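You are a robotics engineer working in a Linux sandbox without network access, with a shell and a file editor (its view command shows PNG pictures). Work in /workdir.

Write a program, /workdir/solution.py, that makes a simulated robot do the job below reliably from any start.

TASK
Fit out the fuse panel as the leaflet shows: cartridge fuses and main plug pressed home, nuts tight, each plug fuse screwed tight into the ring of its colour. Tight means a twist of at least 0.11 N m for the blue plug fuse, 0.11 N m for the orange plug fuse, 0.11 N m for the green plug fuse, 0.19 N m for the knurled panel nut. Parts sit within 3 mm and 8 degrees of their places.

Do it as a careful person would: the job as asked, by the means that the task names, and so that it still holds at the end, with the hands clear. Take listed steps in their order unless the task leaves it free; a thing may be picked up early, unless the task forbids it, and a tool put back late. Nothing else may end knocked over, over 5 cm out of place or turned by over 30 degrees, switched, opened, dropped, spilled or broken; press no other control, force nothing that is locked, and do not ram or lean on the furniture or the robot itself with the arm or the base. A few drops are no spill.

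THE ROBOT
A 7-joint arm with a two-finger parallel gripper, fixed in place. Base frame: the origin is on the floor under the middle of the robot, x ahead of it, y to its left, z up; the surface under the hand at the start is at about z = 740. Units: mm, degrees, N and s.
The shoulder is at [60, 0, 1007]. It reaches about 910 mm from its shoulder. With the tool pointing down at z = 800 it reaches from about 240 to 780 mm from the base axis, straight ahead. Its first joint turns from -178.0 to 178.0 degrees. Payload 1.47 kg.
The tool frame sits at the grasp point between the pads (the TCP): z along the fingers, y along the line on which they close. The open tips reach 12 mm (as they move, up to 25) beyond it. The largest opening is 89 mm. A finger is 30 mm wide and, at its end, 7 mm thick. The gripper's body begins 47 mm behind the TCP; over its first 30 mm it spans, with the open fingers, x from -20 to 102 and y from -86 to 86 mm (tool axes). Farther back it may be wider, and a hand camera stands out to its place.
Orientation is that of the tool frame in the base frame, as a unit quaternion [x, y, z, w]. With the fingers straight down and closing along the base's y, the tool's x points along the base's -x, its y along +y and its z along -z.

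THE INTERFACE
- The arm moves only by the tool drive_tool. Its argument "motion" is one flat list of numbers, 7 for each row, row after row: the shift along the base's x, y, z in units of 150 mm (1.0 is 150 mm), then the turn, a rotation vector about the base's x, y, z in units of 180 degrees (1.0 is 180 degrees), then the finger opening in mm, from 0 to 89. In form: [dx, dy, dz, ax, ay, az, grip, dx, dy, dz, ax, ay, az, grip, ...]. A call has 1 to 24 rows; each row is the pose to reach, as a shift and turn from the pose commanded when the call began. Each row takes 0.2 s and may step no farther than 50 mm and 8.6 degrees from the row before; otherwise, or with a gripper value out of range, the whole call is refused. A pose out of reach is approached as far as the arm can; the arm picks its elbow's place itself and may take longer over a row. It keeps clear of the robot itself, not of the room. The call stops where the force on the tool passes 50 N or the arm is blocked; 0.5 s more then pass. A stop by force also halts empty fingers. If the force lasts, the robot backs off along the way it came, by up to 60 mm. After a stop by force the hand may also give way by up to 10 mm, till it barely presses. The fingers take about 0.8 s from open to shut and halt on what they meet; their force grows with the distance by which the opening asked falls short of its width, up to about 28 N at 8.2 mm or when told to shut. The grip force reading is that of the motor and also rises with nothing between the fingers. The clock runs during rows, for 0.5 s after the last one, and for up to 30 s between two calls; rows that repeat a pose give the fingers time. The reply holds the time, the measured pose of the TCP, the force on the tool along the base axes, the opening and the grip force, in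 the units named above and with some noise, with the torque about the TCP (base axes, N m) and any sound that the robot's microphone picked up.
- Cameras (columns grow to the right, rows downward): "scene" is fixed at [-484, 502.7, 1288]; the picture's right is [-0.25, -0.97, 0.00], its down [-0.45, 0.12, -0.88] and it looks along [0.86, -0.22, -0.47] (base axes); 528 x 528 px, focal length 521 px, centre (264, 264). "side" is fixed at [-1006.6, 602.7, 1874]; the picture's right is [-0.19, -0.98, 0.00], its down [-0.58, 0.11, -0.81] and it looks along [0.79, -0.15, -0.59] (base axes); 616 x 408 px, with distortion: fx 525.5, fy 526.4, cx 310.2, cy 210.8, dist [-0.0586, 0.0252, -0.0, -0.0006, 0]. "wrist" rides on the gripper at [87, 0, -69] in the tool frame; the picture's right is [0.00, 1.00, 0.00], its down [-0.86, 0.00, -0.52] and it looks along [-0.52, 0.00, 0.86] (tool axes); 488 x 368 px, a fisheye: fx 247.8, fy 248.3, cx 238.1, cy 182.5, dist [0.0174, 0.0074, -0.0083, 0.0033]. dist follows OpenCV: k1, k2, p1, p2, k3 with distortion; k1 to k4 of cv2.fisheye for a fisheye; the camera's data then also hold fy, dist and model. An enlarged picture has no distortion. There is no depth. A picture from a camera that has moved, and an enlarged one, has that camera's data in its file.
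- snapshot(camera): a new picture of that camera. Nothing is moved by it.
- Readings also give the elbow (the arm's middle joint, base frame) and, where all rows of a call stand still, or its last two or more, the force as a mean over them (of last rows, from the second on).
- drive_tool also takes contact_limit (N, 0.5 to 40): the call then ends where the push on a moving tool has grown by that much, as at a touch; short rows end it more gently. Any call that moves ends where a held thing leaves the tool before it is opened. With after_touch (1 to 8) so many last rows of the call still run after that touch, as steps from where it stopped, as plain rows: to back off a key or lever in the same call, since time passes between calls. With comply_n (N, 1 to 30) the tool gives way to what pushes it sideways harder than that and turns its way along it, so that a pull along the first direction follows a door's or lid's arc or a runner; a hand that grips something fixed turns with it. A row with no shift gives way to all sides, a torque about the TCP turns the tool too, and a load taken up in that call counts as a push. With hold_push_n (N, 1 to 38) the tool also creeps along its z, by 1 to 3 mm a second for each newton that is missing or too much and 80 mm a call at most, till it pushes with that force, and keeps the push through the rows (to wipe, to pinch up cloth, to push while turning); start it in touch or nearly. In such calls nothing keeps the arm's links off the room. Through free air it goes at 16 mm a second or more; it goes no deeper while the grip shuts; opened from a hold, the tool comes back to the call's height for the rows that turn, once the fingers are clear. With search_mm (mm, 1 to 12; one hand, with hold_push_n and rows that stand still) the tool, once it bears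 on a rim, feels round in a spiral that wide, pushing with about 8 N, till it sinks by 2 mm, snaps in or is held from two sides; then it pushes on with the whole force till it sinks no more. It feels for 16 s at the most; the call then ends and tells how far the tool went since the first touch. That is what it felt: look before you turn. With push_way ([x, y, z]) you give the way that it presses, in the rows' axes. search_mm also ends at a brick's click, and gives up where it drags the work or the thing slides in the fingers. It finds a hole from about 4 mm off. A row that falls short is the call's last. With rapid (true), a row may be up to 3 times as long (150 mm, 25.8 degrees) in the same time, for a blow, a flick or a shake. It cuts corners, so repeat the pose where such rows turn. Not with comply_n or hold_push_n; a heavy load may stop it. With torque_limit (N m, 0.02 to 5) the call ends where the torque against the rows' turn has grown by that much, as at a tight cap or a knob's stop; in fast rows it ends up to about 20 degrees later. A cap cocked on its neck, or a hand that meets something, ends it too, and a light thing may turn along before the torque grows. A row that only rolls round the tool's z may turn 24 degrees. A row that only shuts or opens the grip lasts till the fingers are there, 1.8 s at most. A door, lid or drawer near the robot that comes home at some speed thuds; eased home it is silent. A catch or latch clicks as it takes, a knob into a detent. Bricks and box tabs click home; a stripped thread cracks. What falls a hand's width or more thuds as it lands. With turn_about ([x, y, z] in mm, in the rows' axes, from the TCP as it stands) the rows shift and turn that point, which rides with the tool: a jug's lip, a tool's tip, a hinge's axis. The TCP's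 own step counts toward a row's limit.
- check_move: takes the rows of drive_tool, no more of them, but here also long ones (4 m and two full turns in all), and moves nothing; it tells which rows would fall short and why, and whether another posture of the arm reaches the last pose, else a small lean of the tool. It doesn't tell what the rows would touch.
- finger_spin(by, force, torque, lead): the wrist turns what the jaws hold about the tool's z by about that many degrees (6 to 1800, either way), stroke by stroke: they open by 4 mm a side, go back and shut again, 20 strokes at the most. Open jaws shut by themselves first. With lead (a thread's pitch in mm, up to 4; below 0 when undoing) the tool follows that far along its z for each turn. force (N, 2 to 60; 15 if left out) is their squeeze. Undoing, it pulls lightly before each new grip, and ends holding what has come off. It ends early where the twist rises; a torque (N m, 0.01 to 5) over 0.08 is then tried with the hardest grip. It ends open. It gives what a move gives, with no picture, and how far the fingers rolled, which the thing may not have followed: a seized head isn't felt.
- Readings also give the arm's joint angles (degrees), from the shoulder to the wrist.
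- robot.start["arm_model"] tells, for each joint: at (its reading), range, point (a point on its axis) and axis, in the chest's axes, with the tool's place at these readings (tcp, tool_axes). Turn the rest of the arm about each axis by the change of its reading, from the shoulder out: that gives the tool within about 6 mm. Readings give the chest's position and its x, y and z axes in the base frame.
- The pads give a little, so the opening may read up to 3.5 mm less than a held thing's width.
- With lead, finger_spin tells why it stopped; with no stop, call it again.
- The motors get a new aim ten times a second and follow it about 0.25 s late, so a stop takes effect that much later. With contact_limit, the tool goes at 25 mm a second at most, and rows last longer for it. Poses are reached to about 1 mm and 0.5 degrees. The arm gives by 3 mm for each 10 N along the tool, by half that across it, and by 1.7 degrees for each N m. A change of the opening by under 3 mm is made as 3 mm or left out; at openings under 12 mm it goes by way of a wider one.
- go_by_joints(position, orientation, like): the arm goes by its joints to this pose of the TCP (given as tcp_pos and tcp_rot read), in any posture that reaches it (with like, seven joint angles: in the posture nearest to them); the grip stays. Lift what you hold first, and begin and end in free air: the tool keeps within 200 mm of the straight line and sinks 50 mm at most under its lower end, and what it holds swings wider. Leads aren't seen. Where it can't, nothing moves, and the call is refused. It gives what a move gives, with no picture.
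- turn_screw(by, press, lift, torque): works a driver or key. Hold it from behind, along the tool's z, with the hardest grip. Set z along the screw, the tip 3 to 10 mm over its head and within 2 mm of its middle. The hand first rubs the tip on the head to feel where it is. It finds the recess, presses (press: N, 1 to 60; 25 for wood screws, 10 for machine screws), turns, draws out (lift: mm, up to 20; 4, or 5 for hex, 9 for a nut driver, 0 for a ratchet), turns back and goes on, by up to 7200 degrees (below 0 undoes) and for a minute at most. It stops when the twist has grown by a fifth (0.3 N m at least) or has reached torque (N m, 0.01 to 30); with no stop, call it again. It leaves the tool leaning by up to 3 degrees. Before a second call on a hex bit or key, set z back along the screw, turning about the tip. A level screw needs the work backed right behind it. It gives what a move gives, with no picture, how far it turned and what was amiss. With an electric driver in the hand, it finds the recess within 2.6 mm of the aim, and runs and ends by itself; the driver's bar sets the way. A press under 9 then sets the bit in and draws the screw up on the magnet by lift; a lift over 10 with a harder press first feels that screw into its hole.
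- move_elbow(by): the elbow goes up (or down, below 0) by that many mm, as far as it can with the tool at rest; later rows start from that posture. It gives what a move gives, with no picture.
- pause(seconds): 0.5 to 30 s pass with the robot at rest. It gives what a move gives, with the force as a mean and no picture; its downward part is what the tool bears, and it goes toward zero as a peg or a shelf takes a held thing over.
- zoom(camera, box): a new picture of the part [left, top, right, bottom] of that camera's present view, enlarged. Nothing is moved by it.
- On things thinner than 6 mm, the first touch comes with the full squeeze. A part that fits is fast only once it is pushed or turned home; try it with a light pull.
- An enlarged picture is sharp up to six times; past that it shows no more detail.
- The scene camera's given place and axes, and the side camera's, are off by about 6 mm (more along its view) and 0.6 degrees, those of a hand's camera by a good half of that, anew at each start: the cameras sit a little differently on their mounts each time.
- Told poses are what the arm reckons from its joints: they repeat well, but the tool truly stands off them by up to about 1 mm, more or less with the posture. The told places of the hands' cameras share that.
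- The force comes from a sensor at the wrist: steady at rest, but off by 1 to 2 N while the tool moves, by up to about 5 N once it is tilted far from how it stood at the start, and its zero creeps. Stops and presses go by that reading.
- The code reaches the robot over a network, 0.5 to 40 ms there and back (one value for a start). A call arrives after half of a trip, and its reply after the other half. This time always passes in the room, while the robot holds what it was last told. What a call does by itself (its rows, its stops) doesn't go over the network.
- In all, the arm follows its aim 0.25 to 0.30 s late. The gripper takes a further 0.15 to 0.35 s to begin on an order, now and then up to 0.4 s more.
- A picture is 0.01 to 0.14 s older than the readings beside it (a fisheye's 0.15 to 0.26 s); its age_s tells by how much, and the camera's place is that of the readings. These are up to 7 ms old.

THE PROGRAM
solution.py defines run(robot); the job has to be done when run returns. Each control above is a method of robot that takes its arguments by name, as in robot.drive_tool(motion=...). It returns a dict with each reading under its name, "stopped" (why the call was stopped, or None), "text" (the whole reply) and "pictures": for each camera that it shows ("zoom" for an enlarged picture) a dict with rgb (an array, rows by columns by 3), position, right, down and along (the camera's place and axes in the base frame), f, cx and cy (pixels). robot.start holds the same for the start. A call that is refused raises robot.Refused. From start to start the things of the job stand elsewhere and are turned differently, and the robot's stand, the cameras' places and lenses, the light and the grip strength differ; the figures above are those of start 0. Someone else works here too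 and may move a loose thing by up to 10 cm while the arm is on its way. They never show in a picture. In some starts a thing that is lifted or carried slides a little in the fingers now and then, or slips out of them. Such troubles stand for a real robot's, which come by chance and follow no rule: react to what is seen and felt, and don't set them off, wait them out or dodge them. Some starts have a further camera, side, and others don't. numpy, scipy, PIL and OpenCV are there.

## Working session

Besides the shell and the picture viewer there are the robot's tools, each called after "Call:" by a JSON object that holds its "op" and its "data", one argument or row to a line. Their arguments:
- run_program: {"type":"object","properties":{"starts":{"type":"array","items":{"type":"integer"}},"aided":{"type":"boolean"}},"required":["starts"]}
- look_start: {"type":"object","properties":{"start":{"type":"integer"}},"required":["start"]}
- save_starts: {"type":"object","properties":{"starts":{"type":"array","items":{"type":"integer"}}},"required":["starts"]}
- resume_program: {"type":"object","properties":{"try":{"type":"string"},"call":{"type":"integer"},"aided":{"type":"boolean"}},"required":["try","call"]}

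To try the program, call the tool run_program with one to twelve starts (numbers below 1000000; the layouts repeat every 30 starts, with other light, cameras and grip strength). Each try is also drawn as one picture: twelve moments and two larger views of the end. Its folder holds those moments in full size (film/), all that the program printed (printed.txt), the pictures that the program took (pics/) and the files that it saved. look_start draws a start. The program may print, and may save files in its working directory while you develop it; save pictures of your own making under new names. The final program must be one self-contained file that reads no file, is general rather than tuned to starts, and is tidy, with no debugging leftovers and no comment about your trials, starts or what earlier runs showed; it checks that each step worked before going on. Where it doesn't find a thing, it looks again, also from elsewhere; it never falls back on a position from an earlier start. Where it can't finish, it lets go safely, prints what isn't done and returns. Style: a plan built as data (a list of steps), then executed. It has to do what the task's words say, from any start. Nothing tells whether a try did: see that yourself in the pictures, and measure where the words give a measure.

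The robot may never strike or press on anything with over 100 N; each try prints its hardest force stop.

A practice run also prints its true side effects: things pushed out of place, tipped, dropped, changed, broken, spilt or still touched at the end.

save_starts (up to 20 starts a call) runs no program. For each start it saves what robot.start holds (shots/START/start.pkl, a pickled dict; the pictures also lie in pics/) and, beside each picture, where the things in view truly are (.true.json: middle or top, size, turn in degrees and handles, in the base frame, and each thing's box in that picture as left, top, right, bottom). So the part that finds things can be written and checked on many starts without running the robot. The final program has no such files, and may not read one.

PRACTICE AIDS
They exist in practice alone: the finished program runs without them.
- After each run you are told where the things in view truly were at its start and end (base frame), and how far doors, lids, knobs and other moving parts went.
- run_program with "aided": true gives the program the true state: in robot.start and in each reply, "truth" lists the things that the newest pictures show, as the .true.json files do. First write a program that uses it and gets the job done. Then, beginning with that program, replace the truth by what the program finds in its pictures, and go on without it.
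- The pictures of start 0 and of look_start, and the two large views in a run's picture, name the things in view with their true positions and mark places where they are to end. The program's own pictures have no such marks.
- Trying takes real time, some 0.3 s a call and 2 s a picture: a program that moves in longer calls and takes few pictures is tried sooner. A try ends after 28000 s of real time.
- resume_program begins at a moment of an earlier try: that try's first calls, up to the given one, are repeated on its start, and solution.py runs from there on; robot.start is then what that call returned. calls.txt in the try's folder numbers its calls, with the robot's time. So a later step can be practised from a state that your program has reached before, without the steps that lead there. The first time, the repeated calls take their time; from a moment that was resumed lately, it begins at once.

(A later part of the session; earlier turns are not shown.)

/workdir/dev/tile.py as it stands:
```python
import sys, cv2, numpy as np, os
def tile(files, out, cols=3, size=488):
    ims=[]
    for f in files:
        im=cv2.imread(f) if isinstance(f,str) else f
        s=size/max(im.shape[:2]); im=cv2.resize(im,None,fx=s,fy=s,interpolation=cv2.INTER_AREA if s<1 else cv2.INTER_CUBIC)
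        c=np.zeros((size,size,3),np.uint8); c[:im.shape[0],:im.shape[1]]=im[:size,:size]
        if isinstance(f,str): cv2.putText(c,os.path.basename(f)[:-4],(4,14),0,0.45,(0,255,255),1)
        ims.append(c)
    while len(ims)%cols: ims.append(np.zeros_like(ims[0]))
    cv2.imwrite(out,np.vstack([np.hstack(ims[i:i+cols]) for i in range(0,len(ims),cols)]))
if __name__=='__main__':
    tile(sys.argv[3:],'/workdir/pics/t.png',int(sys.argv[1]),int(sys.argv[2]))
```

```bash
cd /workdir; cat src/c_vision.py
```

```text
# ---------------------------------------------------------------- vision
# A look rates each pixel from 0 to 1 by its log colour, taken relative to the bench's wood:
# u is red over green, v is blue over green, l is brightness.

def plainness(u, v):
    return ramp(v - u, 0.2, 0.36) * ramp(v - u, 0.95, 0.75) * ramp(u + v, -0.45, -0.25)


LOOKS = {
    'blue': lambda u, v, l: ramp(v - u, 0.8, 1.05),
    'green': lambda u, v, l: ramp(-u - v / 2, 0.4, 0.6) * ramp(v, 0.3, 0.1),
    'orange': lambda u, v, l: ramp(u, 0.15, 0.27) * ramp(v, -0.2, -0.35),
    'red': lambda u, v, l: ramp(u, 0.22, 0.4) * ramp(v, -0.22, -0.08),
    'copper': lambda u, v, l: ramp(u, 0.12, 0.25) * ramp(v, 0.05, -0.08),
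    'brass': lambda u, v, l: ramp(v + 1.3 * u, -0.18, -0.35) * ramp(np.abs(u), 0.33, 0.2),
    'grey': lambda u, v, l: plainness(u, v),
    'steel': lambda u, v, l: plainness(u, v) * ramp(l, -0.55, -0.15),
    'polish': lambda u, v, l: plainness(u, v) * ramp(l, -0.35, 0.15),
    'black': lambda u, v, l: ramp(v - u - l / 4, 0.2, 0.36) * ramp(l, -0.05, -0.4),
    'label': lambda u, v, l: ramp(v - u, 0.1, 0.25) * ramp(v - u, 0.95, 0.75) * ramp(u, -0.6, -0.45),
    'light': lambda u, v, l: ramp(v - u, 0.1, 0.25) * ramp(l, 0.1, 0.45),
    'dark': lambda u, v, l: ramp(l, 0.1, -0.35),
    'wood': lambda u, v, l: ramp(np.abs(v - u + 0.05), 0.4, 0.25) * ramp(np.abs(v + 1.3 * u), 0.3, 0.2),
    'pine': lambda u, v, l: ramp(v - u, 0.25, 0.1) * ramp(l, -0.25, 0.15),
    'navy': lambda u, v, l: ramp(v - u, 0.6, 0.85),
    'foreign': lambda *colour: 1 - np.maximum(LOOKS['wood'](*colour), LOOKS['pine'](*colour)),
    'ruddy': lambda u, v, l: ramp(u, 0.12, 0.25) * ramp(v + u, -0.1, 0.05),
    'shine': lambda u, v, l: plainness(u, v) * ramp(l - v + u, -0.8, 0.8),
    'pale': lambda u, v, l: ramp(l + v - u, -1, 2),
    'ring': lambda *colour: np.max([LOOKS[name](*colour) for name in COLOURS], axis=0),
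}
COLOURS = ('blue', 'orange', 'green')
SHADES = {'light': 1, 'dark': -1}
FAINT = {'steel': 0.6, 'polish': 1.0, 'pine': 0.5, 'black': 0.3}


def log_colour(rgb):
    return np.log(np.asarray(rgb, np.float32) + 6)


class Eye:
    """What is known of one camera: the error of its told place and how wood looks to it."""

    def __init__(self, picture):
        self.fix = np.eye(4)
        self.learn_wood(picture['rgb'].reshape(-1, 3))

    def learn_wood(self, pixels):
        colour = log_colour(pixels)
        self.wood = log_colour((100, 72, 46))
        for radius in (0.2, 0.15, 0.12):
            off = colour - self.wood
            woody = (np.hypot(off[:, 0] - off[:, 1], off[:, 2] - off[:, 1]) < radius) & (np.abs(off[:, 1]) < 0.6)
            if woody.any():
                self.wood = np.median(colour[woody], axis=0)


class View:
    """One picture; `cover` holds the solids that hide parts of it."""

    def __init__(self, picture, eye, cover=()):
        self.picture, self.eye, self.cover = picture, eye, list(cover)
        self.size = picture['rgb'].shape[:2]
        self.focal = np.array([picture['f'], picture.get('fy', picture['f'])])
        self.centre = np.array([picture['cx'], picture['cy']]) - 0.5
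        self.fisheye = picture.get('model') == 'fisheye'
        axes = np.array([picture['right'], picture['down'], picture['along']]).T
        self.told = frame(picture['position'], Rotation.from_matrix(axes).as_matrix())
        self.smooth = cv2.GaussianBlur(picture['rgb'].astype(np.float32), (0, 0), 0.8)
        self.maps = {}

    @property
    def pose(self):
        return self.told @ self.eye.fix

    def project(self, points, told=False):
        local = carry(inverse(self.told if told else self.pose), points)
        flat, depth = local[..., :2], local[..., 2:]
        if not self.fisheye:
            return flat / np.maximum(depth, 1.0) * self.focal + self.centre
        off = np.arctan2(np.linalg.norm(flat, axis=-1, keepdims=True), depth)
        bent = off * np.polyval([*self.picture['dist'][::-1], 1], np.minimum(off, 1.3) ** 2)
        return unit(flat) * bent * self.focal + self.centre

    def ray(self, pixel):
        return unit(self.pose[:3, :3] @ np.r_[(pixel - self.centre) / self.focal, 1])

    def pixels_per_mm(self, point):
        return self.focal[0] / np.linalg.norm(point - self.pose[:3, 3])

    def look(self, name):
        if name not in self.maps:
            colour = log_colour(self.smooth) - self.eye.wood
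            red, green, blue = np.moveaxis(colour, 2, 0)
            self.maps[name] = LOOKS[name](red - green, blue - green, colour.mean(2)).astype(np.float32)
        return self.maps[name]

    def seen(self):
        """1 where the picture shows the room, 0 where it is hidden or blank."""
        hidden = (paint([self.project(solid) for solid in self.cover], self.size) > 0).astype(np.uint8)
        if self.fisheye:
            rows, columns = np.indices(self.size)
            hidden[np.hypot(columns - self.centre[0], rows - self.centre[1]) > 1.02 * self.focal[0]] = 1
        return 1 - cv2.dilate(hidden, np.ones((7, 7), np.uint8)).astype(np.float32)


class Chart:
    """Several views laid out on one level plane, as if seen from straight above."""

    def __init__(self, views, plane, half, step):
        self.views, self.plane, self.step = views, plane, step
        xs, ys = np.meshgrid(*[np.arange(-h, h + step / 2, step) for h in half])
        self.points = carry(plane, np.dstack([xs, ys, 0 * xs]))
        self.sources = [view.project(self.points).astype(np.float32) for view in views]
        self.weights = [self.lay(view.seen(), source) * unit(view.pose[:3, 3] - self.points)[..., 2] ** 2
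                        for view, source in zip(views, self.sources)]
        self.seen, self.maps = (sum(self.weights) > 0.02).astype(np.float32), {}

    @staticmethod
    def lay(image, source):
        return cv2.remap(image, source, None, cv2.INTER_LINEAR)

    def look(self, name):
        if name not in self.maps:
            total = sum(self.lay(view.look(name), source) * weight
                        for view, source, weight in zip(self.views, self.sources, self.weights))
            self.maps[name] = (total / (sum(self.weights) + 1e-6)).astype(np.float32)
        return self.maps[name]

    def mean(self, name, zone, least=0.7):
        """The mean of a look over the seen part of a zone, with the zone's middle at each point."""
        total, area = (correlate(image, zone) for image in (self.look(name) * self.seen, self.seen))
        return total / np.maximum(area, least * zone.sum())

    def scores(self, shape, heading):
        """From 0 to 1 at each point: how well each of the shape's looks stands out where it should."""
        outlines = [carry(spin(z=heading), points)[:, :2] / self.step for _, points in shape]
        reach = int(np.abs(np.vstack(outlines)).max() + 2)
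        labels = paint([outline + reach for outline in outlines], (2 * reach + 1,) * 2)
        contrasts = []
        for name in {look for look, _ in shape if look}:
            own = pieces_of(shape, name)[labels]
            contrasts.append(self.mean(name, own) - self.mean(name, (labels > 0) & ~own))
        return np.exp(np.mean(np.log(np.clip(contrasts, 0.02, 1)), axis=0))

    def blobs(self, marks):
        """Where round patches, each of a look and radius, stand out on all sides: (contrast, point)."""
        contrasts = []
        for name, radius in marks:
            outer = int((1.4 * radius + 10) / self.step)
            xs, ys = np.meshgrid(*[np.arange(-outer, outer + 1) * self.step] * 2)
            distance = np.hypot(xs, ys)
            ring = (distance > 1.4 * radius + 2) & (distance <= outer * self.step)
            around = np.max([self.mean(name, ring & (side >= 0), 0.05) for side in (xs, -xs, ys, -ys)], axis=0)
            contrasts.append(self.mean(name, distance <= radius) - around)
        contrast = np.exp(np.mean(np.log(np.clip(contrasts, 0.005, 1)), axis=0))
        peaks = (contrast == cv2.dilate(contrast, np.ones((int(44 / self.step),) * 2, np.uint8))) & (contrast > 0.07)
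        return list(zip(contrast[peaks], self.points[peaks]))


def best_match(charts, shape, headings):
    """The best score of a shape in charts of one plane, and its pose there."""
    found = []
    for heading in headings:
        score = np.mean([chart.scores(shape, heading) for chart in charts], axis=0)
        at = np.unravel_index(np.argmax(score), score.shape)
        found.append((score[at], frame(charts[0].points[at], charts[0].plane[:3, :3]) @ spin(z=heading)))
    return max(found, key=lambda entry: entry[0])


def pieces_of(shape, name):
    return np.array([False] + [look == name for look, _ in shape])


def paint(outlines, size):
    """A picture of piece numbers, from 1 on, with later pieces over earlier ones."""
    labels = np.zeros(size, np.uint8)
    for number, outline in enumerate(outlines, 1):
        hull = cv2.convexHull(np.round(np.clip(outline, -2e4, 2e4) * 16).astype(np.int32))
        cv2.fillConvexPoly(labels, hull, number, shift=4)
    return labels


def stencils(shape, labels, border):
    """For each look, +1 where the shape shows it and less than 0 in a border round the shape."""
    square = np.ones((2 * border + 1,) * 2, np.uint8)
    around = (cv2.dilate(labels, square) > 0) & (labels == 0)
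    rim = cv2.dilate(around.astype(np.uint8), np.ones((5, 5), np.uint8)) > 0
    for name in {look for look, _ in shape if look}:
        own = pieces_of(shape, name)[labels]
        beside = cv2.dilate((own & rim).astype(np.uint8), square) > 0
        yield name, own.astype(np.float32) - 0.5 * (around & beside).astype(np.float32)


def ordered(shape, pose, view, stacked):
    """The pieces of a stack along its own z, far ones first."""
    if not stacked:
        return shape
    level = carry(inverse(pose), view.pose[:3, 3])[2]
    return sorted(shape, key=lambda piece: -abs(level - piece[1][:, 2].mean()) - (piece[0] != 'dark') * 3)


def sample(image, pixels):
    return map_coordinates(image, [pixels[..., 1], pixels[..., 0]], order=1)


def outline_points(view, shape, pose):
    """Points along the visible outline of each piece, with their outward normals in the picture."""
    outlines = [view.project(carry(pose, points)) for _, points in shape]
    labels, seen = paint(outlines, view.size), view.seen()
    for number, ((look, points), outline) in enumerate(zip(shape, outlines), 1):
        if look is None:
            continue
        hull = cv2.convexHull(outline.astype(np.float32), returnPoints=False)[:, 0]
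        loop = np.r_[hull, hull[0]]
        run = np.r_[0, np.cumsum(np.linalg.norm(np.diff(outline[loop], axis=0), axis=1))]
        steps = np.linspace(0, run[-1], int(np.clip(run[-1] / 4, 12, 150)), endpoint=False)
        model, ahead = (np.stack([np.interp(steps + d, run, points[loop, k]) for k in range(3)], 1)
                        for d in (0.1, 0.2))
        pixels = view.project(carry(pose, model))
        normals = unit(view.project(carry(pose, ahead)) - pixels)[:, ::-1] * (1, -1)
        inside = np.all((pixels > 5) & (pixels < np.array(view.size[::-1]) - 6), axis=1)
        model, pixels, normals = model[inside], pixels[inside], normals[inside]
        inner, outer = (labels[tuple(np.round(pixels + d * normals).astype(int).T[::-1])] for d in (-1.5, 2.5))
        alike = pieces_of(shape, look) & (look not in SHADES)
        keep = (inner == number) & (outer < number) & ~alike[outer] & (sample(seen, pixels) > 0.99)
        if keep.any():
            yield look, model[keep], pixels[keep], normals[keep]


def edge_marks(view, shape, pose, reach):
    """Pairs the shape's outline with the picture's edges that lie within `reach` mm of it."""
    span = max(1.5, reach * view.pixels_per_mm(pose[:3, 3]))
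    offsets = np.arange(-np.ceil(span) - 3, np.ceil(span) + 3.1, 0.5)
    rows = [np.zeros((0, 8))]
    for look, model, pixels, normals in outline_points(view, shape, pose):
        line = pixels[:, None] + normals[:, None] * offsets[:, None]
        colour = np.sqrt(np.stack([sample(view.smooth[..., k], line) for k in range(3)], -1) + 6)
        drop = (colour[:, 4:-6] - colour[:, 6:-4])
        if look in SHADES:
            strength = SHADES[look] * drop.sum(2) / np.sqrt(3)
        else:
            member = sample(view.look(look), line)
            gate = np.maximum(ramp(member[:, :-10] - member[:, 10:], 0.1, 0.5), FAINT.get(look, 0))
            strength = np.linalg.norm(drop, axis=2) * gate
        peak = np.argmax(strength[:, 1:-1], axis=1) + 1
        before, top, after = (strength[np.arange(len(peak)), peak + k] for k in (-1, 0, 1))
        offset = offsets[5 + peak] + 0.25 * (before - after) / np.minimum(before - 2 * top + after, -1e-6)
        weight = ramp(top, 0.12, 0.4) * (top >= np.maximum(before, after))
        offset = np.where(weight > 0, offset, 0)
        rows.append(np.c_[model, pixels + normals * offset[:, None], normals, weight])
    return np.vstack(rows)


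def misses(view, pose, marks):
    return np.sum((view.project(carry(pose, marks[:, :3])) - marks[:, 3:5]) * marks[:, 5:7], axis=1)


def adjust(shape, place, views, spread, reaches, stacked=False):
    """Finds the values x, each within about its spread, for which place(x) fits the views' edges."""
    x, spread = np.zeros(len(spread)), np.array(spread, float)
    for reach in reaches:
        pose = place(x)
        marks = [edge_marks(view, ordered(shape, pose, view, stacked), pose, reach) for view in views]
        trust = np.concatenate([m[:, 7] for m in marks])
        slack = np.concatenate([np.full(len(m), max(0.5, reach * view.pixels_per_mm(pose[:3, 3]) / 3))
                                for view, m in zip(views, marks)])

        def errors(values):
            trial = place(values)
            return np.concatenate([misses(view, trial, m) for view, m in zip(views, marks)]) / slack

        slope = np.stack([errors(x + 0.01 * step) for step in np.eye(len(x))], 1)
        error = errors(x)
        slope = (slope - error[:, None]) / 0.01
        change = np.zeros(len(x))
        for _ in range(4):
            weight = trust / (1 + (error + slope @ change) ** 2) / 4
            normal = slope.T @ (slope * weight[:, None]) + np.diag(spread ** -2)
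            change = -np.linalg.solve(normal, slope.T @ (weight * error) + x / spread ** 2)
        x = x + change
    hits = (trust > 0.2) & (np.abs(error + slope @ change) < 2)
    return place(x), hits.mean() if len(hits) >= 20 else 0.0


def refine(shape, pose, views, spread, reaches=(2.5, 2, 1.2, 0.7, 0.5), stacked=False, axes=None):
    """The pose that best fits the edges, and the share of the outline that lies on an edge.

    The spread is that of a shift and a turn in `axes` (the base's if left out). In a single view a small
    part may also seem 2 % larger or smaller than it is, so that its size says little of its distance.
    """
    pivot = frame(pose[:3, 3], None if axes is None else axes[:3, :3])

    def place(x):
        return pivot @ nudge(x[:6]) @ inverse(pivot) @ pose @ frame(axes=np.eye(3) * (1 + x[6] / 100))

    found, fit = adjust(shape, place, views, (*spread, 2 if stacked and len(views) == 1 else 0.001), reaches, stacked)
    return frame(found[:3, 3], unit(found[:3, :3])), fit


def calibrate(eye, shape, pose, views):
    """Corrects the hand camera's told place so that a known shape fits all views at once."""
    def place(x):
        eye.fix = nudge(x[6:])
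        return pose @ nudge(x[:6])

    spread = (15, 15, 0.15, 0.05, 0.05, 5, 5, 5, 6, 0.5, 0.5, 0.5)
    return adjust(shape, place, views, spread, (9, 7, 5, 3, 2, 1.2, 0.8, 0.8))


def grain(image, faint):
    """The direction of the edge at each pixel, as the cosine and sine of twice its angle; 0 where there is none."""
    across, down = (np.atleast_3d(cv2.Sobel(image, cv2.CV_32F, *order)) / 8 for order in ((1, 0), (0, 1)))
    total = np.sum(across ** 2 + down ** 2, axis=2) + faint ** 2
    return np.sum(across ** 2 - down ** 2, axis=2) / total, np.sum(2 * across * down, axis=2) / total


def correlate(image, stencil):
    return cv2.filter2D(image, -1, stencil.astype(np.float32), borderType=cv2.BORDER_CONSTANT)


class Patch:
    """The part of an enlarged view around one point, scaled down for matching."""

    RESOLUTION, HALF = 1.3, 70

    def __init__(self, view, point):
        self.view, self.scale = view, self.RESOLUTION / view.pixels_per_mm(point)
        self.offset = self.HALF - view.project(point) * self.scale
        self.seen, self.maps = self.lay(view.seen()), {}
        inner = cv2.erode(self.seen, np.ones((3, 3)))
        self.grain = [part * inner for part in grain(self.lay(np.sqrt(view.smooth + 6)), 0.3)]

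    def lay(self, image):
        soft = cv2.GaussianBlur(image, (0, 0), 0.4 / self.scale)
        return cv2.warpAffine(soft, np.c_[np.eye(2) * self.scale, self.offset], (2 * self.HALF + 1,) * 2)

    def look(self, name):
        if name not in self.maps:
            self.maps[name] = (2 * self.lay(self.view.look(name)) - 1) * self.seen
        return self.maps[name]

    def match(self, shape, pose, limit):
        """The shape's best match within `limit` mm: its score, the share of its colours that agree, its ray."""
        shape = ordered(shape, pose, self.view, True)
        middle = self.view.project(pose[:3, 3])
        outlines = [(self.view.project(carry(pose, points)) - middle) * self.scale for _, points in shape]
        reach = int(np.abs(np.vstack(outlines)).max() + 4)
        labels = paint([outline + reach for outline in outlines], (2 * reach + 1,) * 2)
        colours = area = 0
        for name, stencil in stencils(shape, labels, 2):
            colours = colours + correlate(self.look(name), stencil)
            area = area + correlate(self.seen, np.abs(stencil))
        drawing = np.dstack([labels == number for number in range(len(shape) + 1)]).astype(np.float32)
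        lines = grain(cv2.GaussianBlur(drawing, (0, 0), 0.7), 0.3)
        score = colours + 3 * sum(correlate(seen, drawn) for seen, drawn in zip(self.grain, lines))
        rows, columns = np.indices(score.shape)
        x, y = middle * self.scale + self.offset
        score[np.hypot(columns - x, rows - y) > max(0.75, limit * self.RESOLUTION)] = -1e9
        at = np.unravel_index(np.argmax(score), score.shape)
        return score[at], colours[at] / max(area[at], 100), self.view.ray((at[::-1] - self.offset) / self.scale)


def meet(origins, rays, guess):
    """The point nearest to these rays; the guess settles what they leave open."""
    across = [np.eye(3) - np.outer(ray, ray) for ray in rays]
    return np.linalg.solve(sum(across) + 2e-3 * np.eye(3),
                           sum(a @ origin for a, origin in zip(across, origins)) + 2e-3 * guess)


def recognise(shape, guesses, views, limit, spread=(5, 5, 5, 12, 12, 12), axes=None):
    """The pose of a small part within `limit` mm of one of the guesses, and how well it matches, up to 1."""
    point = guesses[0][:3, 3]
    patches = [Patch(view, point) for view in views]
    origins = [view.pose[:3, 3] for view in views]
    rough = []
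    for guess in guesses:
        scores, _, rays = zip(*[patch.match(shape, guess, limit) for patch in patches])
        rough.append((sum(scores), frame(meet(origins, rays, point), guess[:3, :3])))
    fine = []
    for pose in guesses[:1] + [pose for _, pose in sorted(rough, key=lambda entry: -entry[0])[:4]]:
        pose, fit = refine(shape, pose, views, spread, (3, 2.5, 2, 1.2, 0.7, 0.5), True, axes)
        scores, shares, _ = zip(*[patch.match(shape, pose, 0.8) for patch in patches])
        fine.append((max(sum(scores), 1) * fit, pose, fit * ramp(np.mean(shares), -0.05, 0.2)))
    return max(fine, key=lambda entry: entry[0])[1:]
```

```bash
cd /workdir; cat src/e_motion.py src/b_shapes.py
```

```text
# ---------------------------------------------------------------- the arm

SHOULDER = np.array([60.0, 0.0, 1007.0])
LONGEST_STRETCH, MOST_ROLL, MOST_LEAN = 648.0, 170.0, 52.0
GIVE = np.array([0.22, 0.22, 0.55])  # mm for each newton


def outward(points):
    return unit((points - SHOULDER) * (1, 1, 0))


def posture(tools):
    """How far the wrist is from the shoulder, the last joint's angle, and the tool's lean: in all and sideways."""
    at, x, z = tools[..., :3, 3], tools[..., :3, 0], tools[..., :3, 2]
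    ahead = outward(at)
    across = unit(ahead - z * np.sum(ahead * z, axis=-1, keepdims=True))
    stretch = np.linalg.norm(at - 247 * z - 76 * across - SHOULDER, axis=-1)
    roll = np.degrees(np.arctan2(np.sum(np.cross(across, x) * z, axis=-1), np.sum(across * x, axis=-1)))
    return stretch, roll, angle(z, -UP), np.abs(angle(z, np.cross(UP, ahead)) - 90)


def strain(tools):
    """How awkward these poses are for the arm; infinite if they are beyond it."""
    stretch, roll, lean, sideways = posture(tools)
    cost = (0.2 * lean + sideways * (0.15 + ramp(stretch, 560, 640)) + 15 * ramp(np.abs(roll), 140, MOST_ROLL)
            + 30 * ramp(stretch, 590, LONGEST_STRETCH) ** 2 + 30 * ramp(stretch, 330, 220))
    able = (stretch < LONGEST_STRETCH) & (stretch > 210) & (lean < MOST_LEAN) & (np.abs(roll) + sideways < MOST_ROLL)
    return np.where(able, cost, np.inf)


def within_reach(tool):
    """The pose, drawn in toward the robot if the arm would be fully stretched."""
    while posture(tool)[0] > LONGEST_STRETCH - 4 and np.hypot(*(tool[:3, 3] - SHOULDER)[:2]) > 300:
        tool = shift(*-outward(tool[:3, 3])) @ tool
    return tool


def plumb(tool):
    """The same pose with the fingers straight down."""
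    return turned(tool, swing(tool[:3, 2], -UP))


def stance(tool):
    """A pose as its place, its lean (a rotation vector) and its roll from the way the arm points."""
    lean = swing(-UP, tool[:3, 2])
    yaw = bearing(lean[:3, :3].T @ tool[:3, 0])
    return np.r_[tool[:3, 3], turn_between(np.eye(4), lean)[:2], wrap(bearing(outward(tool[:3, 3])) - yaw)]


def from_stance(values):
    at, lean, roll = values[:3], values[3:5], values[5]
    return shift(*at) @ spin(*lean) @ spin(z=bearing(outward(at)) - roll) @ DOWN


def glide(stances, stride=36.0):
    """Rows through these stances, with a short halt at each."""
    rows = []
    for start, end in zip(stances, stances[1:]):
        way = end - start
        swept = abs(wrap(bearing(outward(end[:3])) - bearing(outward(start[:3]))) - way[5])
        count = int(np.ceil(max(np.linalg.norm(way[:3]) / stride, np.hypot(swept, np.hypot(*way[3:5])) / 7.2)))
        if count:
            rows += [from_stance(start + way * min(1, row / count)) for row in range(1, count + 2)]
    return rows or [from_stance(stances[-1])]


def line(start, end, stride):
    """Rows straight from one pose to another."""
    way, turn = end[:3, 3] - start[:3, 3], turn_between(start, end)
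    count = max(1, int(np.ceil(max(np.linalg.norm(way) / stride, np.linalg.norm(turn) / 7))))
    return [shift(*way * row / count) @ turned(start, spin(*turn * row / count)) for row in range(1, count + 1)]


class Arm:
    """Drives the tool, and keeps the pose last asked for (aim) beside the one last read (pose)."""

    def __init__(self, robot):
        self.robot, self.opening, self.snaps = robot, min(89.0, robot.start['width']), 0
        self.note(robot.start)
        self.aim = self.pose

    def note(self, reply):
        self.reply = reply
        self.pose = frame(reply['tcp_pos'], Rotation.from_quat(reply['tcp_rot']).as_matrix())
        self.force, self.twist = np.array(reply['contact_force']), reply['moment'][2]
        self.width, self.joints = reply['width'], reply['joint angles']
        self.snaps += 'snap' in reply['text'].partition('heard:')[2].partition('\n')[0]

    @property
    def holding(self):
        return self.opening == 0 and self.width > 4

    @property
    def stance(self):
        """The stance of the aim, with the roll on the side where the last joint is."""
        values = stance(self.aim)
        values[5] = self.joints[6] + wrap(values[5] - self.joints[6])
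        return values

    def call(self, control, **arguments):
        try:
            return getattr(self.robot, control)(**arguments)
        except self.robot.Refused as refusal:
            raise Trouble(f'{control} was refused: {refusal}') from refusal

    def drive(self, poses, **limits):
        """Runs through the poses, in as many calls as it takes. False if it was stopped on the way."""
        poses = list(poses)
        while poses:
            rows, swept, last = [], 0.0, self.aim
            while poses and len(rows) < 24 and swept < 155:
                swept += np.linalg.norm(turn_between(last, poses[0]))
                last = poses.pop(0)
                rows.append([*(last[:3, 3] - self.aim[:3, 3]) / 150, *turn_between(self.aim, last) / 180, self.opening])
            self.note(self.call('drive_tool', motion=[float(value) for row in rows for value in row], **limits))
            trace(self, rows, last, limits)  #DEV
            if self.reply['stopped'] or 'out of reach' in self.reply['text']:
                self.aim = self.pose
                return False
            self.aim = last
        return True

    def rest(self, rows=2):
        self.drive([self.aim] * rows)

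    def fingers(self, opening):
        opening = float(np.clip(opening, 0, 89))
        if opening != self.opening:
            self.opening = opening
            self.rest(1)

    def reach(self, goal, stride=30.0, **limits):
        """Goes straight to a pose, making up for the little by which the arm now stands off its aim."""
        lag = np.clip(self.aim[:3, 3] - self.pose[:3, 3], -2, 2)
        aim = shift(*lag) @ turned(goal, spin(*np.clip(turn_between(self.pose, self.aim), -1, 1) * 0.5))
        return self.drive(line(self.aim, aim, stride), **limits)

    def bear(self, force, unloaded):
        """Pushes straight down, step by step, up to this force; then eases off where it is."""
        for _ in range(16):
            missing = (0, 0, force + 1) - (self.force - unloaded)
            if missing[2] < 1.5:
                break
            step = np.clip(-missing * GIVE, (-2, -2, -4.5), (2, 2, 0))
            if not self.drive(line(self.aim, shift(*step) @ self.aim, 3)):
                break
        reached = self.pose
        self.drive(line(self.aim, reached, 8))
        return reached

    def mean_twist(self, readings=6):
        twists = []
        for _ in range(readings):
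            self.rest(1)
            twists.append(self.twist)
        return np.mean(twists)

    @property
    def askew(self):
        """How far the first joint points past the wrist."""
        return abs(wrap(self.joints[0] - bearing(outward(carry(self.pose, (0, 0, -247))))))

    def raise_elbow(self):
        if self.askew > 25:
            self.note(self.call('move_elbow', by=300))
            self.aim = self.pose
            trace(self, [], self.aim, 'elbow')  #DEV

    def unwind(self):
        """Takes the plain posture, with the elbow over the line from shoulder to hand. For free air only."""
        like = [bearing(outward(self.aim[:3, 3])), 0, 0, 110, 0, 80, stance(self.aim)[5]]
        log('unwind', self.joints)  #DEV
        with suppress(Trouble):
            self.note(self.call('go_by_joints', position=self.aim[:3, 3].tolist(), like=[float(v) for v in like],
                                orientation=Rotation.from_matrix(self.aim[:3, :3]).as_quat().tolist()))
            self.aim = self.pose
            trace(self, [], self.aim, 'unwind')  #DEV


class Camera:
    """The camera on the hand."""

    def __init__(self, arm):
        self.arm = arm
        picture = arm.reply['pictures']['wrist']
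        self.eye, self.calibrated = Eye(picture), False
        self.first = self.view(picture)
        self.mount = inverse(arm.pose) @ self.first.told

    def view(self, picture):
        hand = [carry(self.arm.pose, solid) for solid in finger_solids(self.arm.width) + [PALM]]
        return View(picture, self.eye, hand)

    def snapshot(self):
        return self.view(self.arm.call('snapshot', camera='wrist')['pictures']['wrist'])

    def close_up(self, point, radius):
        """A picture of what lies within this radius of the point."""
        local = carry(inverse(self.arm.pose @ self.mount), point)
        half = max(30.0, self.first.focal[0] * radius / np.linalg.norm(local))
        if half > 170:
            return self.snapshot()
        size = np.array(self.first.size[::-1])
        middle = np.clip(self.first.project(carry(self.first.told, local), told=True), half, size - half)
        box = [int(round(edge)) for edge in (*middle - half, *middle + half)]
        return self.view(self.arm.call('zoom', camera='wrist', box=box)['pictures']['zoom'])

    def aimed_at(self, point, tool, distance):
        """The tool's pose, turned as given, in which the camera looks at the point from this far."""
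        camera = tool[:3, :3] @ self.mount[:3]
        return frame(point - distance * camera[:, 2] - camera[:, 3], tool[:3, :3])


class Terrain:
    """A map of how high things stand, to tell how much room the hand has."""

    STEP, CORNER, SIZE = 1.5, np.array([-720.0, -480.0]), (660, 860)

    def __init__(self, ground, solids, loose=()):
        self.to_map = np.diag([1 / self.STEP, 1 / self.STEP, 1, 1]) @ shift(*-self.CORNER) @ inverse(ground)
        firm = self.heights(solids)
        crowded = np.maximum(firm, self.heights(loose))
        self.tight, self.wide, self.close, self.easy = (
            cv2.dilate(heights, cv2.getStructuringElement(cv2.MORPH_ELLIPSE, (size, size)))
            for heights, size in ((firm, 3), (firm, 15), (crowded, 3), (crowded, 9)))

    def heights(self, solids):
        heights = np.zeros(self.SIZE, np.float32)
        for solid in sorted((carry(self.to_map, solid) for solid in solids), key=lambda solid: solid[:, 2].max()):
            outline = cv2.convexHull(np.round(solid[:, :2] * 16).astype(np.int32))
            cv2.fillConvexPoly(heights, outline, float(solid[:, 2].max()), shift=4)
        return heights

    def above(self, heights, poses, points):
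        """For each pose, how far the lowest of these points, carried by it, is above the map."""
        maps = (self.to_map @ np.reshape(poses, (-1, 4, 4))).astype(np.float32)
        x, y, z = np.moveaxis(maps[:, :3, :3] @ points.T.astype(np.float32) + maps[:, :3, 3:], 1, 0)
        rows, columns = (np.clip(v + 0.5, 0, size - 1).astype(int) for v, size in zip((y, x), self.SIZE))
        return (z - heights[rows, columns]).min(axis=1)

    def rest_height(self, point):
        """The height of what a loose part at this place lies on."""
        return min(point[2] - self.above(self.tight, shift(*point), np.zeros((1, 3)))[0], BENCH + COVER_TOP)

    def room(self, tools, opening, under_pads):
        pads, rest = hand_cloud(round(opening))
        return np.minimum(self.above(under_pads, tools, pads), self.above(self.wide, tools, rest) - 5)

    def crowding(self, tools, width, gap):
        """The cost of holding something this wide at these poses, and of coming and going with the gap open."""
        if not len(tools):
            return np.zeros(0)
        room = np.min([self.room(tools, width, self.tight),
                       *[self.room(tools @ shift(z=-back), width + gap, self.tight) for back in (0, 12, 30, 55)]], 0)
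        hand = np.vstack(hand_cloud(round(width + gap)))
        brushes = [self.above(heights, tools, hand) < 0.8 for heights in (self.easy, self.close)]
        return np.where(room > 0.8, 12 * ramp(room, 3.5, 0.8) + np.dot((15, 45), brushes), np.inf)


BARE_FLOOR = Terrain(np.eye(4), [])


# ---------------------------------------------------------------- shapes
# A shape is a list of convex pieces (look, corner points), painted in this order.

def lathe(*profile, at=(0, 0), sides=32):
    """A body of revolution through these (radius, height) pairs."""
    turn = np.arange(sides) * 2 * np.pi / sides
    return np.vstack([np.c_[at[0] + r * np.cos(turn), at[1] + r * np.sin(turn), np.full(sides, z)]
                      for r, z in profile])


def slab(xs, ys, zs, corner=0.0):
    """A box between these bounds, its upright edges rounded by `corner`."""
    if not corner:
        return np.array(list(itertools.product(xs, ys, zs)), float)
    centres = itertools.product((xs[0] + corner, xs[1] - corner), (ys[0] + corner, ys[1] - corner))
    return np.vstack([lathe(*[(corner, z) for z in zs], at=c, sides=12) for c in centres])


def scatter(solid, spacing):
    """Points all over a convex solid, about this far apart."""
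    corners = solid[np.unique(np.round(solid / spacing * 1.5), axis=0, return_index=True)[1]]
    shares = np.linspace(0, 1, int(np.ptp(solid, axis=0).max() / spacing * 1.5) + 2)[:, None, None, None]
    points = np.vstack([corners, (corners + shares * (corners[:, None] - corners)).reshape(-1, 3)])
    kept = np.unique(np.round(points / spacing), axis=0, return_index=True)[1]
    return np.vstack([corners, points[kept[kept >= len(corners)]]])


def moved(shape, pose, plain=False):
    return [(None if plain else look, carry(pose, points)) for look, points in shape]


def standing_on(look, shape, margin):
    """The shape with a rim of its surroundings."""
    points = np.vstack([points for _, points in shape])
    low, high = points.min(0) - margin, points.max(0) + margin
    return [(look, slab((low[0], high[0]), (low[1], high[1]), (0,)))] + shape


SOCKETS = [(35, 32), (90, 32), (35, -32), (90, -32)]
STUDS = [(-137, 0), (137, 0)]
CLIPS = [(-96.6, 26.1), (-96.6, -26.1)]
MAIN_SOCKET = (-45, 0)
RIM, SOCKET_TOP, COVER_TOP, STUD_TOP = 34.0, 36.0, 37.0, 45.5

PANEL_CASE = [
    ('grey', slab((-151.7, 151.7), (-65.8, 65.8), (0, RIM), 6)),
    ('dark', slab((-149.5, 149.5), (-63.2, 63.2), (RIM - 0.3,), 3)),
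    ('light', slab((11, 114.2), (-57.9, 57.9), (4, 15))),
    *[('copper', carry(shift(x, y) @ spin(z=turn), np.vstack([slab((14, 29), (-10.1, 10.1), (10, 15)),
                                                              slab((17, 29), (-10.1, 10.1), (25.5,))])))
      for x, y in CLIPS for turn in (0, 180)],
    *[(None, lathe((18.7, 15), (18.7, SOCKET_TOP), at=at)) for at in SOCKETS],
    (None, lathe((22, 10), (22, SOCKET_TOP), at=MAIN_SOCKET)),
]
PANEL_TOPS = [
    *[piece for at in SOCKETS for piece in (('light', lathe((18.9, SOCKET_TOP), at=at)),
                                            ('dark', lathe((13.4, SOCKET_TOP - 1), at=at)))],
    (None, lathe((22, SOCKET_TOP), at=MAIN_SOCKET)),
    *[('dark', lathe((3.1, SOCKET_TOP + 0.6), at=(MAIN_SOCKET[0], y))) for y in (-11, 11)],
    *[(None, lathe((6, RIM), (3, STUD_TOP), at=at)) for at in STUDS],
]
PANEL = PANEL_CASE + PANEL_TOPS
PANEL_SOLIDS = [
    slab((-152, 152), (-66, 66), (0, 10)),
    *[slab((-152, 152), (63 * side, 66 * side), (0, RIM)) for side in (-1, 1)],
    *[slab((149 * side, 152 * side), (-66, 66), (0, RIM)) for side in (-1, 1)],
    *[points for _, points in PANEL[2:]],
]

COVER_PLATE = [
    ('grey', slab((-152.1, 152.1), (-66.1, 66.1), (0, 3), 6)),
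    ('light', slab((-130.3, -73.3), (20, 56.2), (3,))),
    *[piece for at in SOCKETS for piece in (('ring', lathe((25.9, 3), at=at)), (None, lathe((21.5, 3), at=at)))],
    (None, lathe((23.5, 3), at=MAIN_SOCKET)),
]
HANDLE_X = -3.5
COVER_HANDLE = [('black', slab((HANDLE_X - 4.8, HANDLE_X + 4.8), (-21.5, 21.5), (3, 22.5)))]
COVER = COVER_PLATE + COVER_HANDLE

CARTRIDGE = [
    ('brass', lathe((6.6, -25.3), (7, -24.7), (7, -13.3))),
    ('red', lathe((6.6, -13.3), (6.6, 13.3))),
    ('brass', lathe((7, 13.3), (7, 24.7), (6.6, 25.3))),
]
NUT = [
    ('dark', lathe((3.3, -7.3))),
    ('steel', lathe((7.5, -7.3), (7.5, -2.3))),
    ('steel', lathe((12.2, -2.3), (12.2, 6), (11.9, 7.3))),
    ('polish', lathe((12.05, 6.5))),
    ('dark', lathe((3.35, 6.4))),
]
MAIN_PLUG = [
    *[('copper', lathe((2, -22), (3, -21), (3, -7), at=(x, 0), sides=12)) for x in (-11, 11)],
    ('black', lathe((21.25, -7), (21.25, 0.8), (19.75, 2.3))),
    ('red', np.vstack([slab((-18.8, 18.8), (-5.9, 5.9), (3.3, 20.5), 2),
                       slab((-17.3, 17.3), (-4.4, 4.4), (22.2,), 1)])),
]


def plug_fuse(colour):
    return [('brass', lathe((4.5, -18), (9.8, -15), (12.9, -12), (12.9, 3.8))),
            (colour, lathe((16.3, 3.8), (16.3, 16.5), (15.1, 18))),
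            ('label', lathe((9.6, 18.3)))]


BOARD = [
    ('pine', slab((-58, 58), (-125, 125), (0, 8))),
    (None, slab((-31, 31), (61, 121), (0, 24))),
    *[('dark', lathe((3.5, 24), at=(0, y))) for y in (80, 102)],
    *[(None, slab(xs, (y - 10, y + 10), (0, 14))) for y in (18.5, -29) for xs in ((-24, -15), (15, 24))],
]
BOARD_SIGN = [(None, slab((-50, 50), (-70, 60), (0,))),
              *[piece for y in (18.5, -29) for piece in moved(CARTRIDGE, shift(0, y, 21) @ spin(y=90))]]
BLOCK = [
    ('pine', slab((-58, 58), (-62, 62), (0, 22))),
    *[('dark', lathe((13.5, 22), at=at)) for at in itertools.product((-30, 30), (-32, 32))],
]
CARTON = [('navy', slab((-42.5, 42.5), (-20, 20), (0, 19))), ('light', slab((-37, 37), (-14, 14), (19,)))]
LEAFLET = [('label', np.vstack([slab((-210, 210), (0,), (0,)), slab((-210, 210), (134,), (265,))]))]
LEAFLET_FOOT = [('grey', slab((-207, 207), (0, 16), (0,))), ('wood', slab((-230, 230), (-18, -2), (0,)))]
LEAFLET_BODY = np.vstack([LEAFLET[0][1], slab((-210, 210), (193,), (0,))])
LEAFLET_SOLIDS = [slab((-212, 212), (y - 2, 195), (2 * y + 10,)) for y in range(0, 135, 5)]


def tip_reach(opening):
    """How far the fingertips stand beyond the TCP."""
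    return np.sqrt(55 ** 2 - (opening / 2 - 9.03) ** 2) - 30.04


def finger_solids(opening):
    inner, tip = opening / 2, tip_reach(opening)
    knee_y, knee_z = 55 + 0.35 * opening, -45 - 0.28 * opening
    pad = np.vstack([slab((-15, 15), (inner, inner + 7), (tip,)),
                     slab((-15, 15), (inner, inner + 11), (tip - 38,))])
    link = np.vstack([slab((-13, 13), (inner + 2, inner + 18), (tip - 40,)),
                      slab((-13, 13), (knee_y,), (knee_z - 8, knee_z + 8)),
                      slab((-13, 13), (15,), (-70,))])
    return [solid * (1, side, 1) for solid in (pad, link) for side in (-1, 1)]


PALM = np.vstack([slab((-23, 23), (-51, 51), (-47,)), slab((-27, 27), (-51, 51), (-75,))])
HAND_SOLIDS = [
    np.vstack([slab((-23, 23), (-51, 51), (-47,)), slab((-37, 37), (-51, 51), (-152,))]),
    slab((-57, -34), (-18, 18), (-122, -83)),
    slab((30, 110), (-14, 14), (-102, -64)),
    slab((-50, 50), (-52, 52), (-300, -170)),
]


@cache
def hand_cloud(opening):
    """Points on the two pads, and on the rest of the hand."""
    fingers = finger_solids(opening)
    return (np.vstack([scatter(solid, 6) for solid in fingers[:2]]),
            np.vstack([scatter(solid, 22) for solid in fingers[2:] + HAND_SOLIDS]))
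```

```bash
cd /workdir; cat src/a_geometry.py src/z_dev.py dev/mlib.py dev/data.py
```

```text
"""Fit out the fuse panel: cartridge fuses, cover, nuts, plug fuses, main plug.

Lengths are in mm and angles in degrees. A pose is a 4 x 4 matrix in the base frame.
"""
import itertools
from contextlib import suppress
from dataclasses import dataclass, replace
from functools import cache, cached_property
from typing import Optional, Union

import cv2
import numpy as np
from scipy.ndimage import map_coordinates
from scipy.spatial.transform import Rotation
from scipy.stats import siegelslopes

BENCH = 740.0
UP = np.array([0.0, 0.0, 1.0])


class Trouble(Exception):
    """An attempt did not work out."""


# ---------------------------------------------------------------- geometry

def frame(at=(0, 0, 0), axes=None):
    pose = np.eye(4)
    pose[:3, 3] = at
    if axes is not None:
        pose[:3, :3] = axes
    return pose


def shift(x=0.0, y=0.0, z=0.0):
    return frame((x, y, z))


def spin(x=0.0, y=0.0, z=0.0):
    """The turn by this rotation vector."""
    return frame(axes=cv2.Rodrigues(np.radians([x, y, z]))[0])


def nudge(six):
    return shift(*six[:3]) @ spin(*six[3:])


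def inverse(pose):
    return np.linalg.inv(pose)


def carry(pose, points):
    return np.asarray(points, float) @ pose[:3, :3].T + pose[:3, 3]


def turned(pose, turn):
    """The pose after a turn, given in base axes, about its own origin."""
    return frame(pose[:3, 3], turn[:3, :3] @ pose[:3, :3])


def turn_between(old, new):
    return Rotation.from_matrix(new[:3, :3] @ old[:3, :3].T).as_rotvec(degrees=True)


def unit(vector):
    return vector / np.maximum(np.linalg.norm(vector, axis=-1, keepdims=True), 1e-9)


def angle(a, b):
    return np.degrees(np.arccos(np.clip(np.sum(unit(a) * unit(b), axis=-1), -1, 1)))


def swing(a, b):
    """The shortest turn that takes direction a to direction b."""
    return spin(*unit(np.cross(a, b)) * angle(a, b))


def bearing(vector):
    return np.degrees(np.arctan2(vector[1], vector[0]))


def wrap(degrees):
    return (degrees + 180) % 360 - 180


def apart(a, b):
    return np.linalg.norm(a[:3, 3] - b[:3, 3])


def ramp(value, low, high):
    return np.clip((value - low) / (high - low), 0, 1)


DOWN = spin(x=180)


# ---------------------------------------------------------------- development only
import builtins, pickle, time, os, json
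np.set_printoptions(precision=2, suppress=True, linewidth=200)
_dev = dict(log=None, trace=None, arm=None, n=0, t0=time.time(), truth={}, on=False)


def log(*a):
    s = ' '.join(f'{v:.2f}' if isinstance(v, (float, np.floating)) else str(v) for v in a)
    if not _dev['on']:
        if _dev.get('say'): builtins.print(s)
        return
    t = _dev['arm'].reply['t']
    for f in (_dev['log'], _dev['trace']): builtins.print(f'{t:.0f}/{time.time() - _dev["t0"]:.0f}', s, file=f, flush=True)


def print(*a):
    builtins.print(*a)
    if _dev['on']: log('>>', *a)


def six(pose):
    return np.r_[pose[:3, 3], turn_between(np.eye(4), pose)]


def trace(arm, rows, last, limits):
    if not _dev['on']: return
    r = arm.reply; known = ('t', 'tcp_pos', 'tcp_rot', 'contact_force', 'moment', 'width', 'grasp_force', 'joint angles', 'elbow', 'chest position', 'chest axes', "joints allow a turn about the tool's z of")
    extra = [l for l in r['text'].split('\n') if l.split(':')[0] not in known and not l.startswith('truth')]
    builtins.print('   ', r['t'], len(rows), limits or '', 'p', arm.pose[:3, 3], 'lag', last[:3, 3] - arm.pose[:3, 3], 'F', r['contact_force'], 'Mz', r['moment'][2], 'w', r['width'], 'q', np.round(r['joint angles']).astype(int), extra, file=_dev['trace'], flush=True)
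    odd = [l for l in extra if not l.startswith(('mean force', 'stops so far')) and 'as much as was asked' not in l and limits != 'elbow']
    if odd: log('      !', odd)


def draw(tag, views, shape, pose, stacked=False):
    if not _dev['on']: return
    ims = []
    for view in views[:5]:
        z = 2 if view.fisheye else 1
        im = np.ascontiguousarray(cv2.resize(view.picture['rgb'][:, :, ::-1], None, fx=z, fy=z, interpolation=cv2.INTER_CUBIC))
        m = edge_marks(view, ordered(shape, pose, view, stacked), pose, 0.7)
        for u, w in zip((view.project(carry(pose, m[:, :3])) + .5) * z - .5, m[:, 7]): cv2.circle(im, (int(u[0] * 16), int(u[1] * 16)), 14, (0, 255, 0) if w > .2 else (255, 0, 255), -1, cv2.LINE_AA, 4)
        ims.append(im)
    h = max(i.shape[0] for i in ims); _dev['n'] += 1
    cv2.imwrite(f'd{_dev["n"]:03d}_{_dev["arm"].reply["t"]:.0f}_{tag.split()[-1]}.jpg', np.hstack([np.pad(i, ((0, h - i.shape[0]), (0, 0), (0, 0))) for i in ims]), [1, 85])


def keep(tag, views, bench, *more):
    if not _dev['on']: return
    _dev['n'] += 1
    pickle.dump(dict(views=[(v.picture, v.cover) for v in views], fix=views[0].eye.fix, wood=views[0].eye.wood, panel=bench.panel, fitted={k: (v[0].name, v[1]) for k, v in bench.fitted.items()}, more=more), open(f'k{_dev["n"]:03d}_{tag}.pkl', 'wb'))


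def keep_measure(kind, shape, guesses, views, limit, spread, axes):
    if not _dev['on']: return
    vs = [({**v.picture, 'rgb': cv2.imencode('.png', v.picture['rgb'])[1]}, v.cover) for v in views]
    pickle.dump(dict(kind=kind.name, shape=shape, guesses=guesses, views=vs, limit=limit, spread=spread, axes=axes, fix=views[0].eye.fix, wood=views[0].eye.wood, truth=_dev['truth']), open(f'm{_dev["n"] + 1:03d}.pkl', 'wb'))


def report(handler, kind, pose):
    s = f'at {carry(inverse(handler.bench.panel), pose[:3, 3]).round(1)} tilt {angle(pose[:3, 2], UP):.1f}'
    name = {'nut': 'knurled panel nut', 'cover': 'panel cover'}.get(kind.name, kind.name)
    c = carry(pose, (0, 0, 11.3)) if kind is PANEL_COVER else pose[:3, 3]
    T = [t for t in _dev['truth'] if t['name'] == name]
    if T:
        t = min(T, key=lambda t: np.linalg.norm(c - t['centre'])); s += f' err {(c - t["centre"]).round(1)} t{t.get("tilt")}'
    return s


def prepare(fitter, steps):
    _dev.update(on=True, log=open('log.txt', 'w'), trace=open('trace.txt', 'w'), arm=fitter.arm, t0=time.time())
    call = fitter.arm.call

    def spy(control, **kw):
        r = call(control, **kw)
        if 'truth' in r and r.get('pictures'): _dev['truth'] = r['truth']
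        if control in ('zoom', 'snapshot'):
            p = list(r['pictures'].values())[0]; a = fitter.arm
            builtins.print('    pic', control, 'cam-reading', np.array(p['position']) - (a.pose @ fitter.camera.mount)[:3, 3], file=_dev['trace'], flush=True)
        return r
    fitter.arm.call = spy
    drops = json.load(open('/workdir/dev/drops.json')).get(','.join(f'{v:.0f}' for v in fitter.arm.robot.start['tcp_pos']), []) if os.path.exists('/workdir/dev/drops.json') else []
    log('drops', drops, os.getcwd())
    insert, travel, now = fitter.insert, fitter.travel, {}

    def spy_insert(step):
        now['title'] = step.title
        return insert(step)

    def spy_travel(goal, rest=1):
        title, arm = now.pop('title', None), fitter.arm
        hit = [d for d in drops if d[0] == title]
        if not hit: return travel(goal, rest)
        drops.remove(hit[0]); arm.raise_elbow(); rows = fitter.route(goal)
        run = np.r_[0, np.cumsum([apart(a, b) for a, b in zip(rows, rows[1:])])]
        left = [np.hypot(*(r - goal)[:2, 3]) for r in rows]
        n = next(i for i, d in enumerate(left) if d <= hit[0][1])
        share = (left[n - 1] - hit[0][1]) / max(left[n - 1] - left[n], 1e-6) if n else 1
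        part = line(rows[n - 1], rows[n], 2) if n else [rows[0]]
        arm.drive(rows[:n] + [part[min(len(part) - 1, int(share * len(part)))]] * 2)
        log('TEST DROP', report(fitter, fitter.load.kind, arm.pose @ fitter.load.held))
        arm.fingers(arm.width + 12); arm.fingers(0)
        raise Trouble('test drop')
    fitter.insert, fitter.travel = spy_insert, spy_travel
    return steps
from data import *
NAME={'nut':'knurled panel nut','cover':'panel cover'}
KINDS={k.name:k for k in S.KINDS+[S.PANEL_COVER]}
def loadm(f):
    M=pickle.load(open(f,'rb'))
    pics=[({**p,'rgb':cv2.imdecode(p['rgb'],1)},c) for p,c in M['views']]
    eye=S.Eye(pics[0][0]); eye.fix=M['fix']; eye.wood=M['wood']
    M['views']=[S.View(p,eye,c) for p,c in pics]; M['K']=KINDS[M['kind']]; M['f']=f
    M['ctx']='hand' if M['axes'] is not None else 'hover' if M['spread'][2]==0.25 else 'inspect' if M['limit']==9 else 'examine'
    T=[t for t in M['truth'] if t['name']==NAME.get(M['kind'],M['kind'])]
    g=M['guesses'][0][:3,3]
    M['true']=min(T,key=lambda t:np.linalg.norm(g-t['centre'])) if T else None
    if M['true'] and np.linalg.norm(g-M['true']['centre'])>30: M['true']=None
    return M
def cases(kind,ctx=None,runs='*'):
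    for f in sorted(glob.glob(f'/workdir/runs/{runs}/m*.pkl')):
        M=pickle.load(open(f,'rb'))
        if kind not in M['kind']: continue
        M=loadm(f)
        if ctx is None or M['ctx'] in ctx: yield M
def short(M): return M['f'].split('runs/')[1].replace('_start','_').replace('.pkl','')
import pickle,glob,numpy as np
from scipy.spatial.transform import Rotation as Rot
fs=sorted(glob.glob('/workdir/runs/009*/data.pkl')+glob.glob('/workdir/runs/010*/data.pkl'),key=lambda f:int(f.split('start')[1].split('/')[0]))
DS={int(f.split('start')[1].split('/')[0]):f for f in fs}
def load(k): return pickle.load(open(DS[k],'rb'))
def th(D,name): return [t for t in D['truth'] if t['name']==name]
import cv2, sys, time
sys.path.insert(0,'/workdir/dev')
import sol as S
from tile import tile
np.set_printoptions(precision=2,suppress=True,linewidth=200)
def toolof(r): return S.frame(r['tcp_pos'],Rot.from_quat(r['tcp_rot']).as_matrix())
def mk(r,p,eye):
    T=toolof(r); return S.View(p,eye,[S.carry(T,s) for s in S.finger_solids(r['width'])+[S.PALM]])
def truepose(t,z=None):
    c=np.array(t['centre'],float)
    if z is not None: c[2]=z
    return S.shift(*c)@S.spin(z=t.get('yaw',0))
def overlay(view,shape,pose,z=2,stacked=False,reach=1.,im=None,crop=None):
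    if im is None: im=cv2.resize(view.picture['rgb'][:,:,::-1],None,fx=z,fy=z,interpolation=cv2.INTER_CUBIC)
    im=np.ascontiguousarray(im)
    m=S.edge_marks(view,S.ordered(shape,pose,view,stacked),pose,reach)
    P=view.project(S.carry(pose,m[:,:3]))
    for u,w in zip((P+.5)*z-.5,m[:,7]): cv2.circle(im,(int(u[0]*16),int(u[1]*16)),14,(0,255,0) if w>.2 else (255,0,255),-1,cv2.LINE_AA,4)
    cs,_=cv2.findContours(cv2.resize((1-view.seen()).astype(np.uint8),None,fx=z,fy=z,interpolation=cv2.INTER_NEAREST),cv2.RETR_LIST,cv2.CHAIN_APPROX_NONE); cv2.drawContours(im,cs,-1,(255,255,0),1)
    return im
import json
def loadpic(f):
    p=json.load(open(f.replace('.png','.json'))); p['rgb']=cv2.imread(f)[:,:,::-1].copy(); return p
def loadkeep(f):
    K=pickle.load(open(f,'rb')); eye=S.Eye(K['views'][0][0]); eye.fix=K['fix']; eye.wood=K['wood']
    return [S.View(p,eye,c) for p,c in K['views']],K
```

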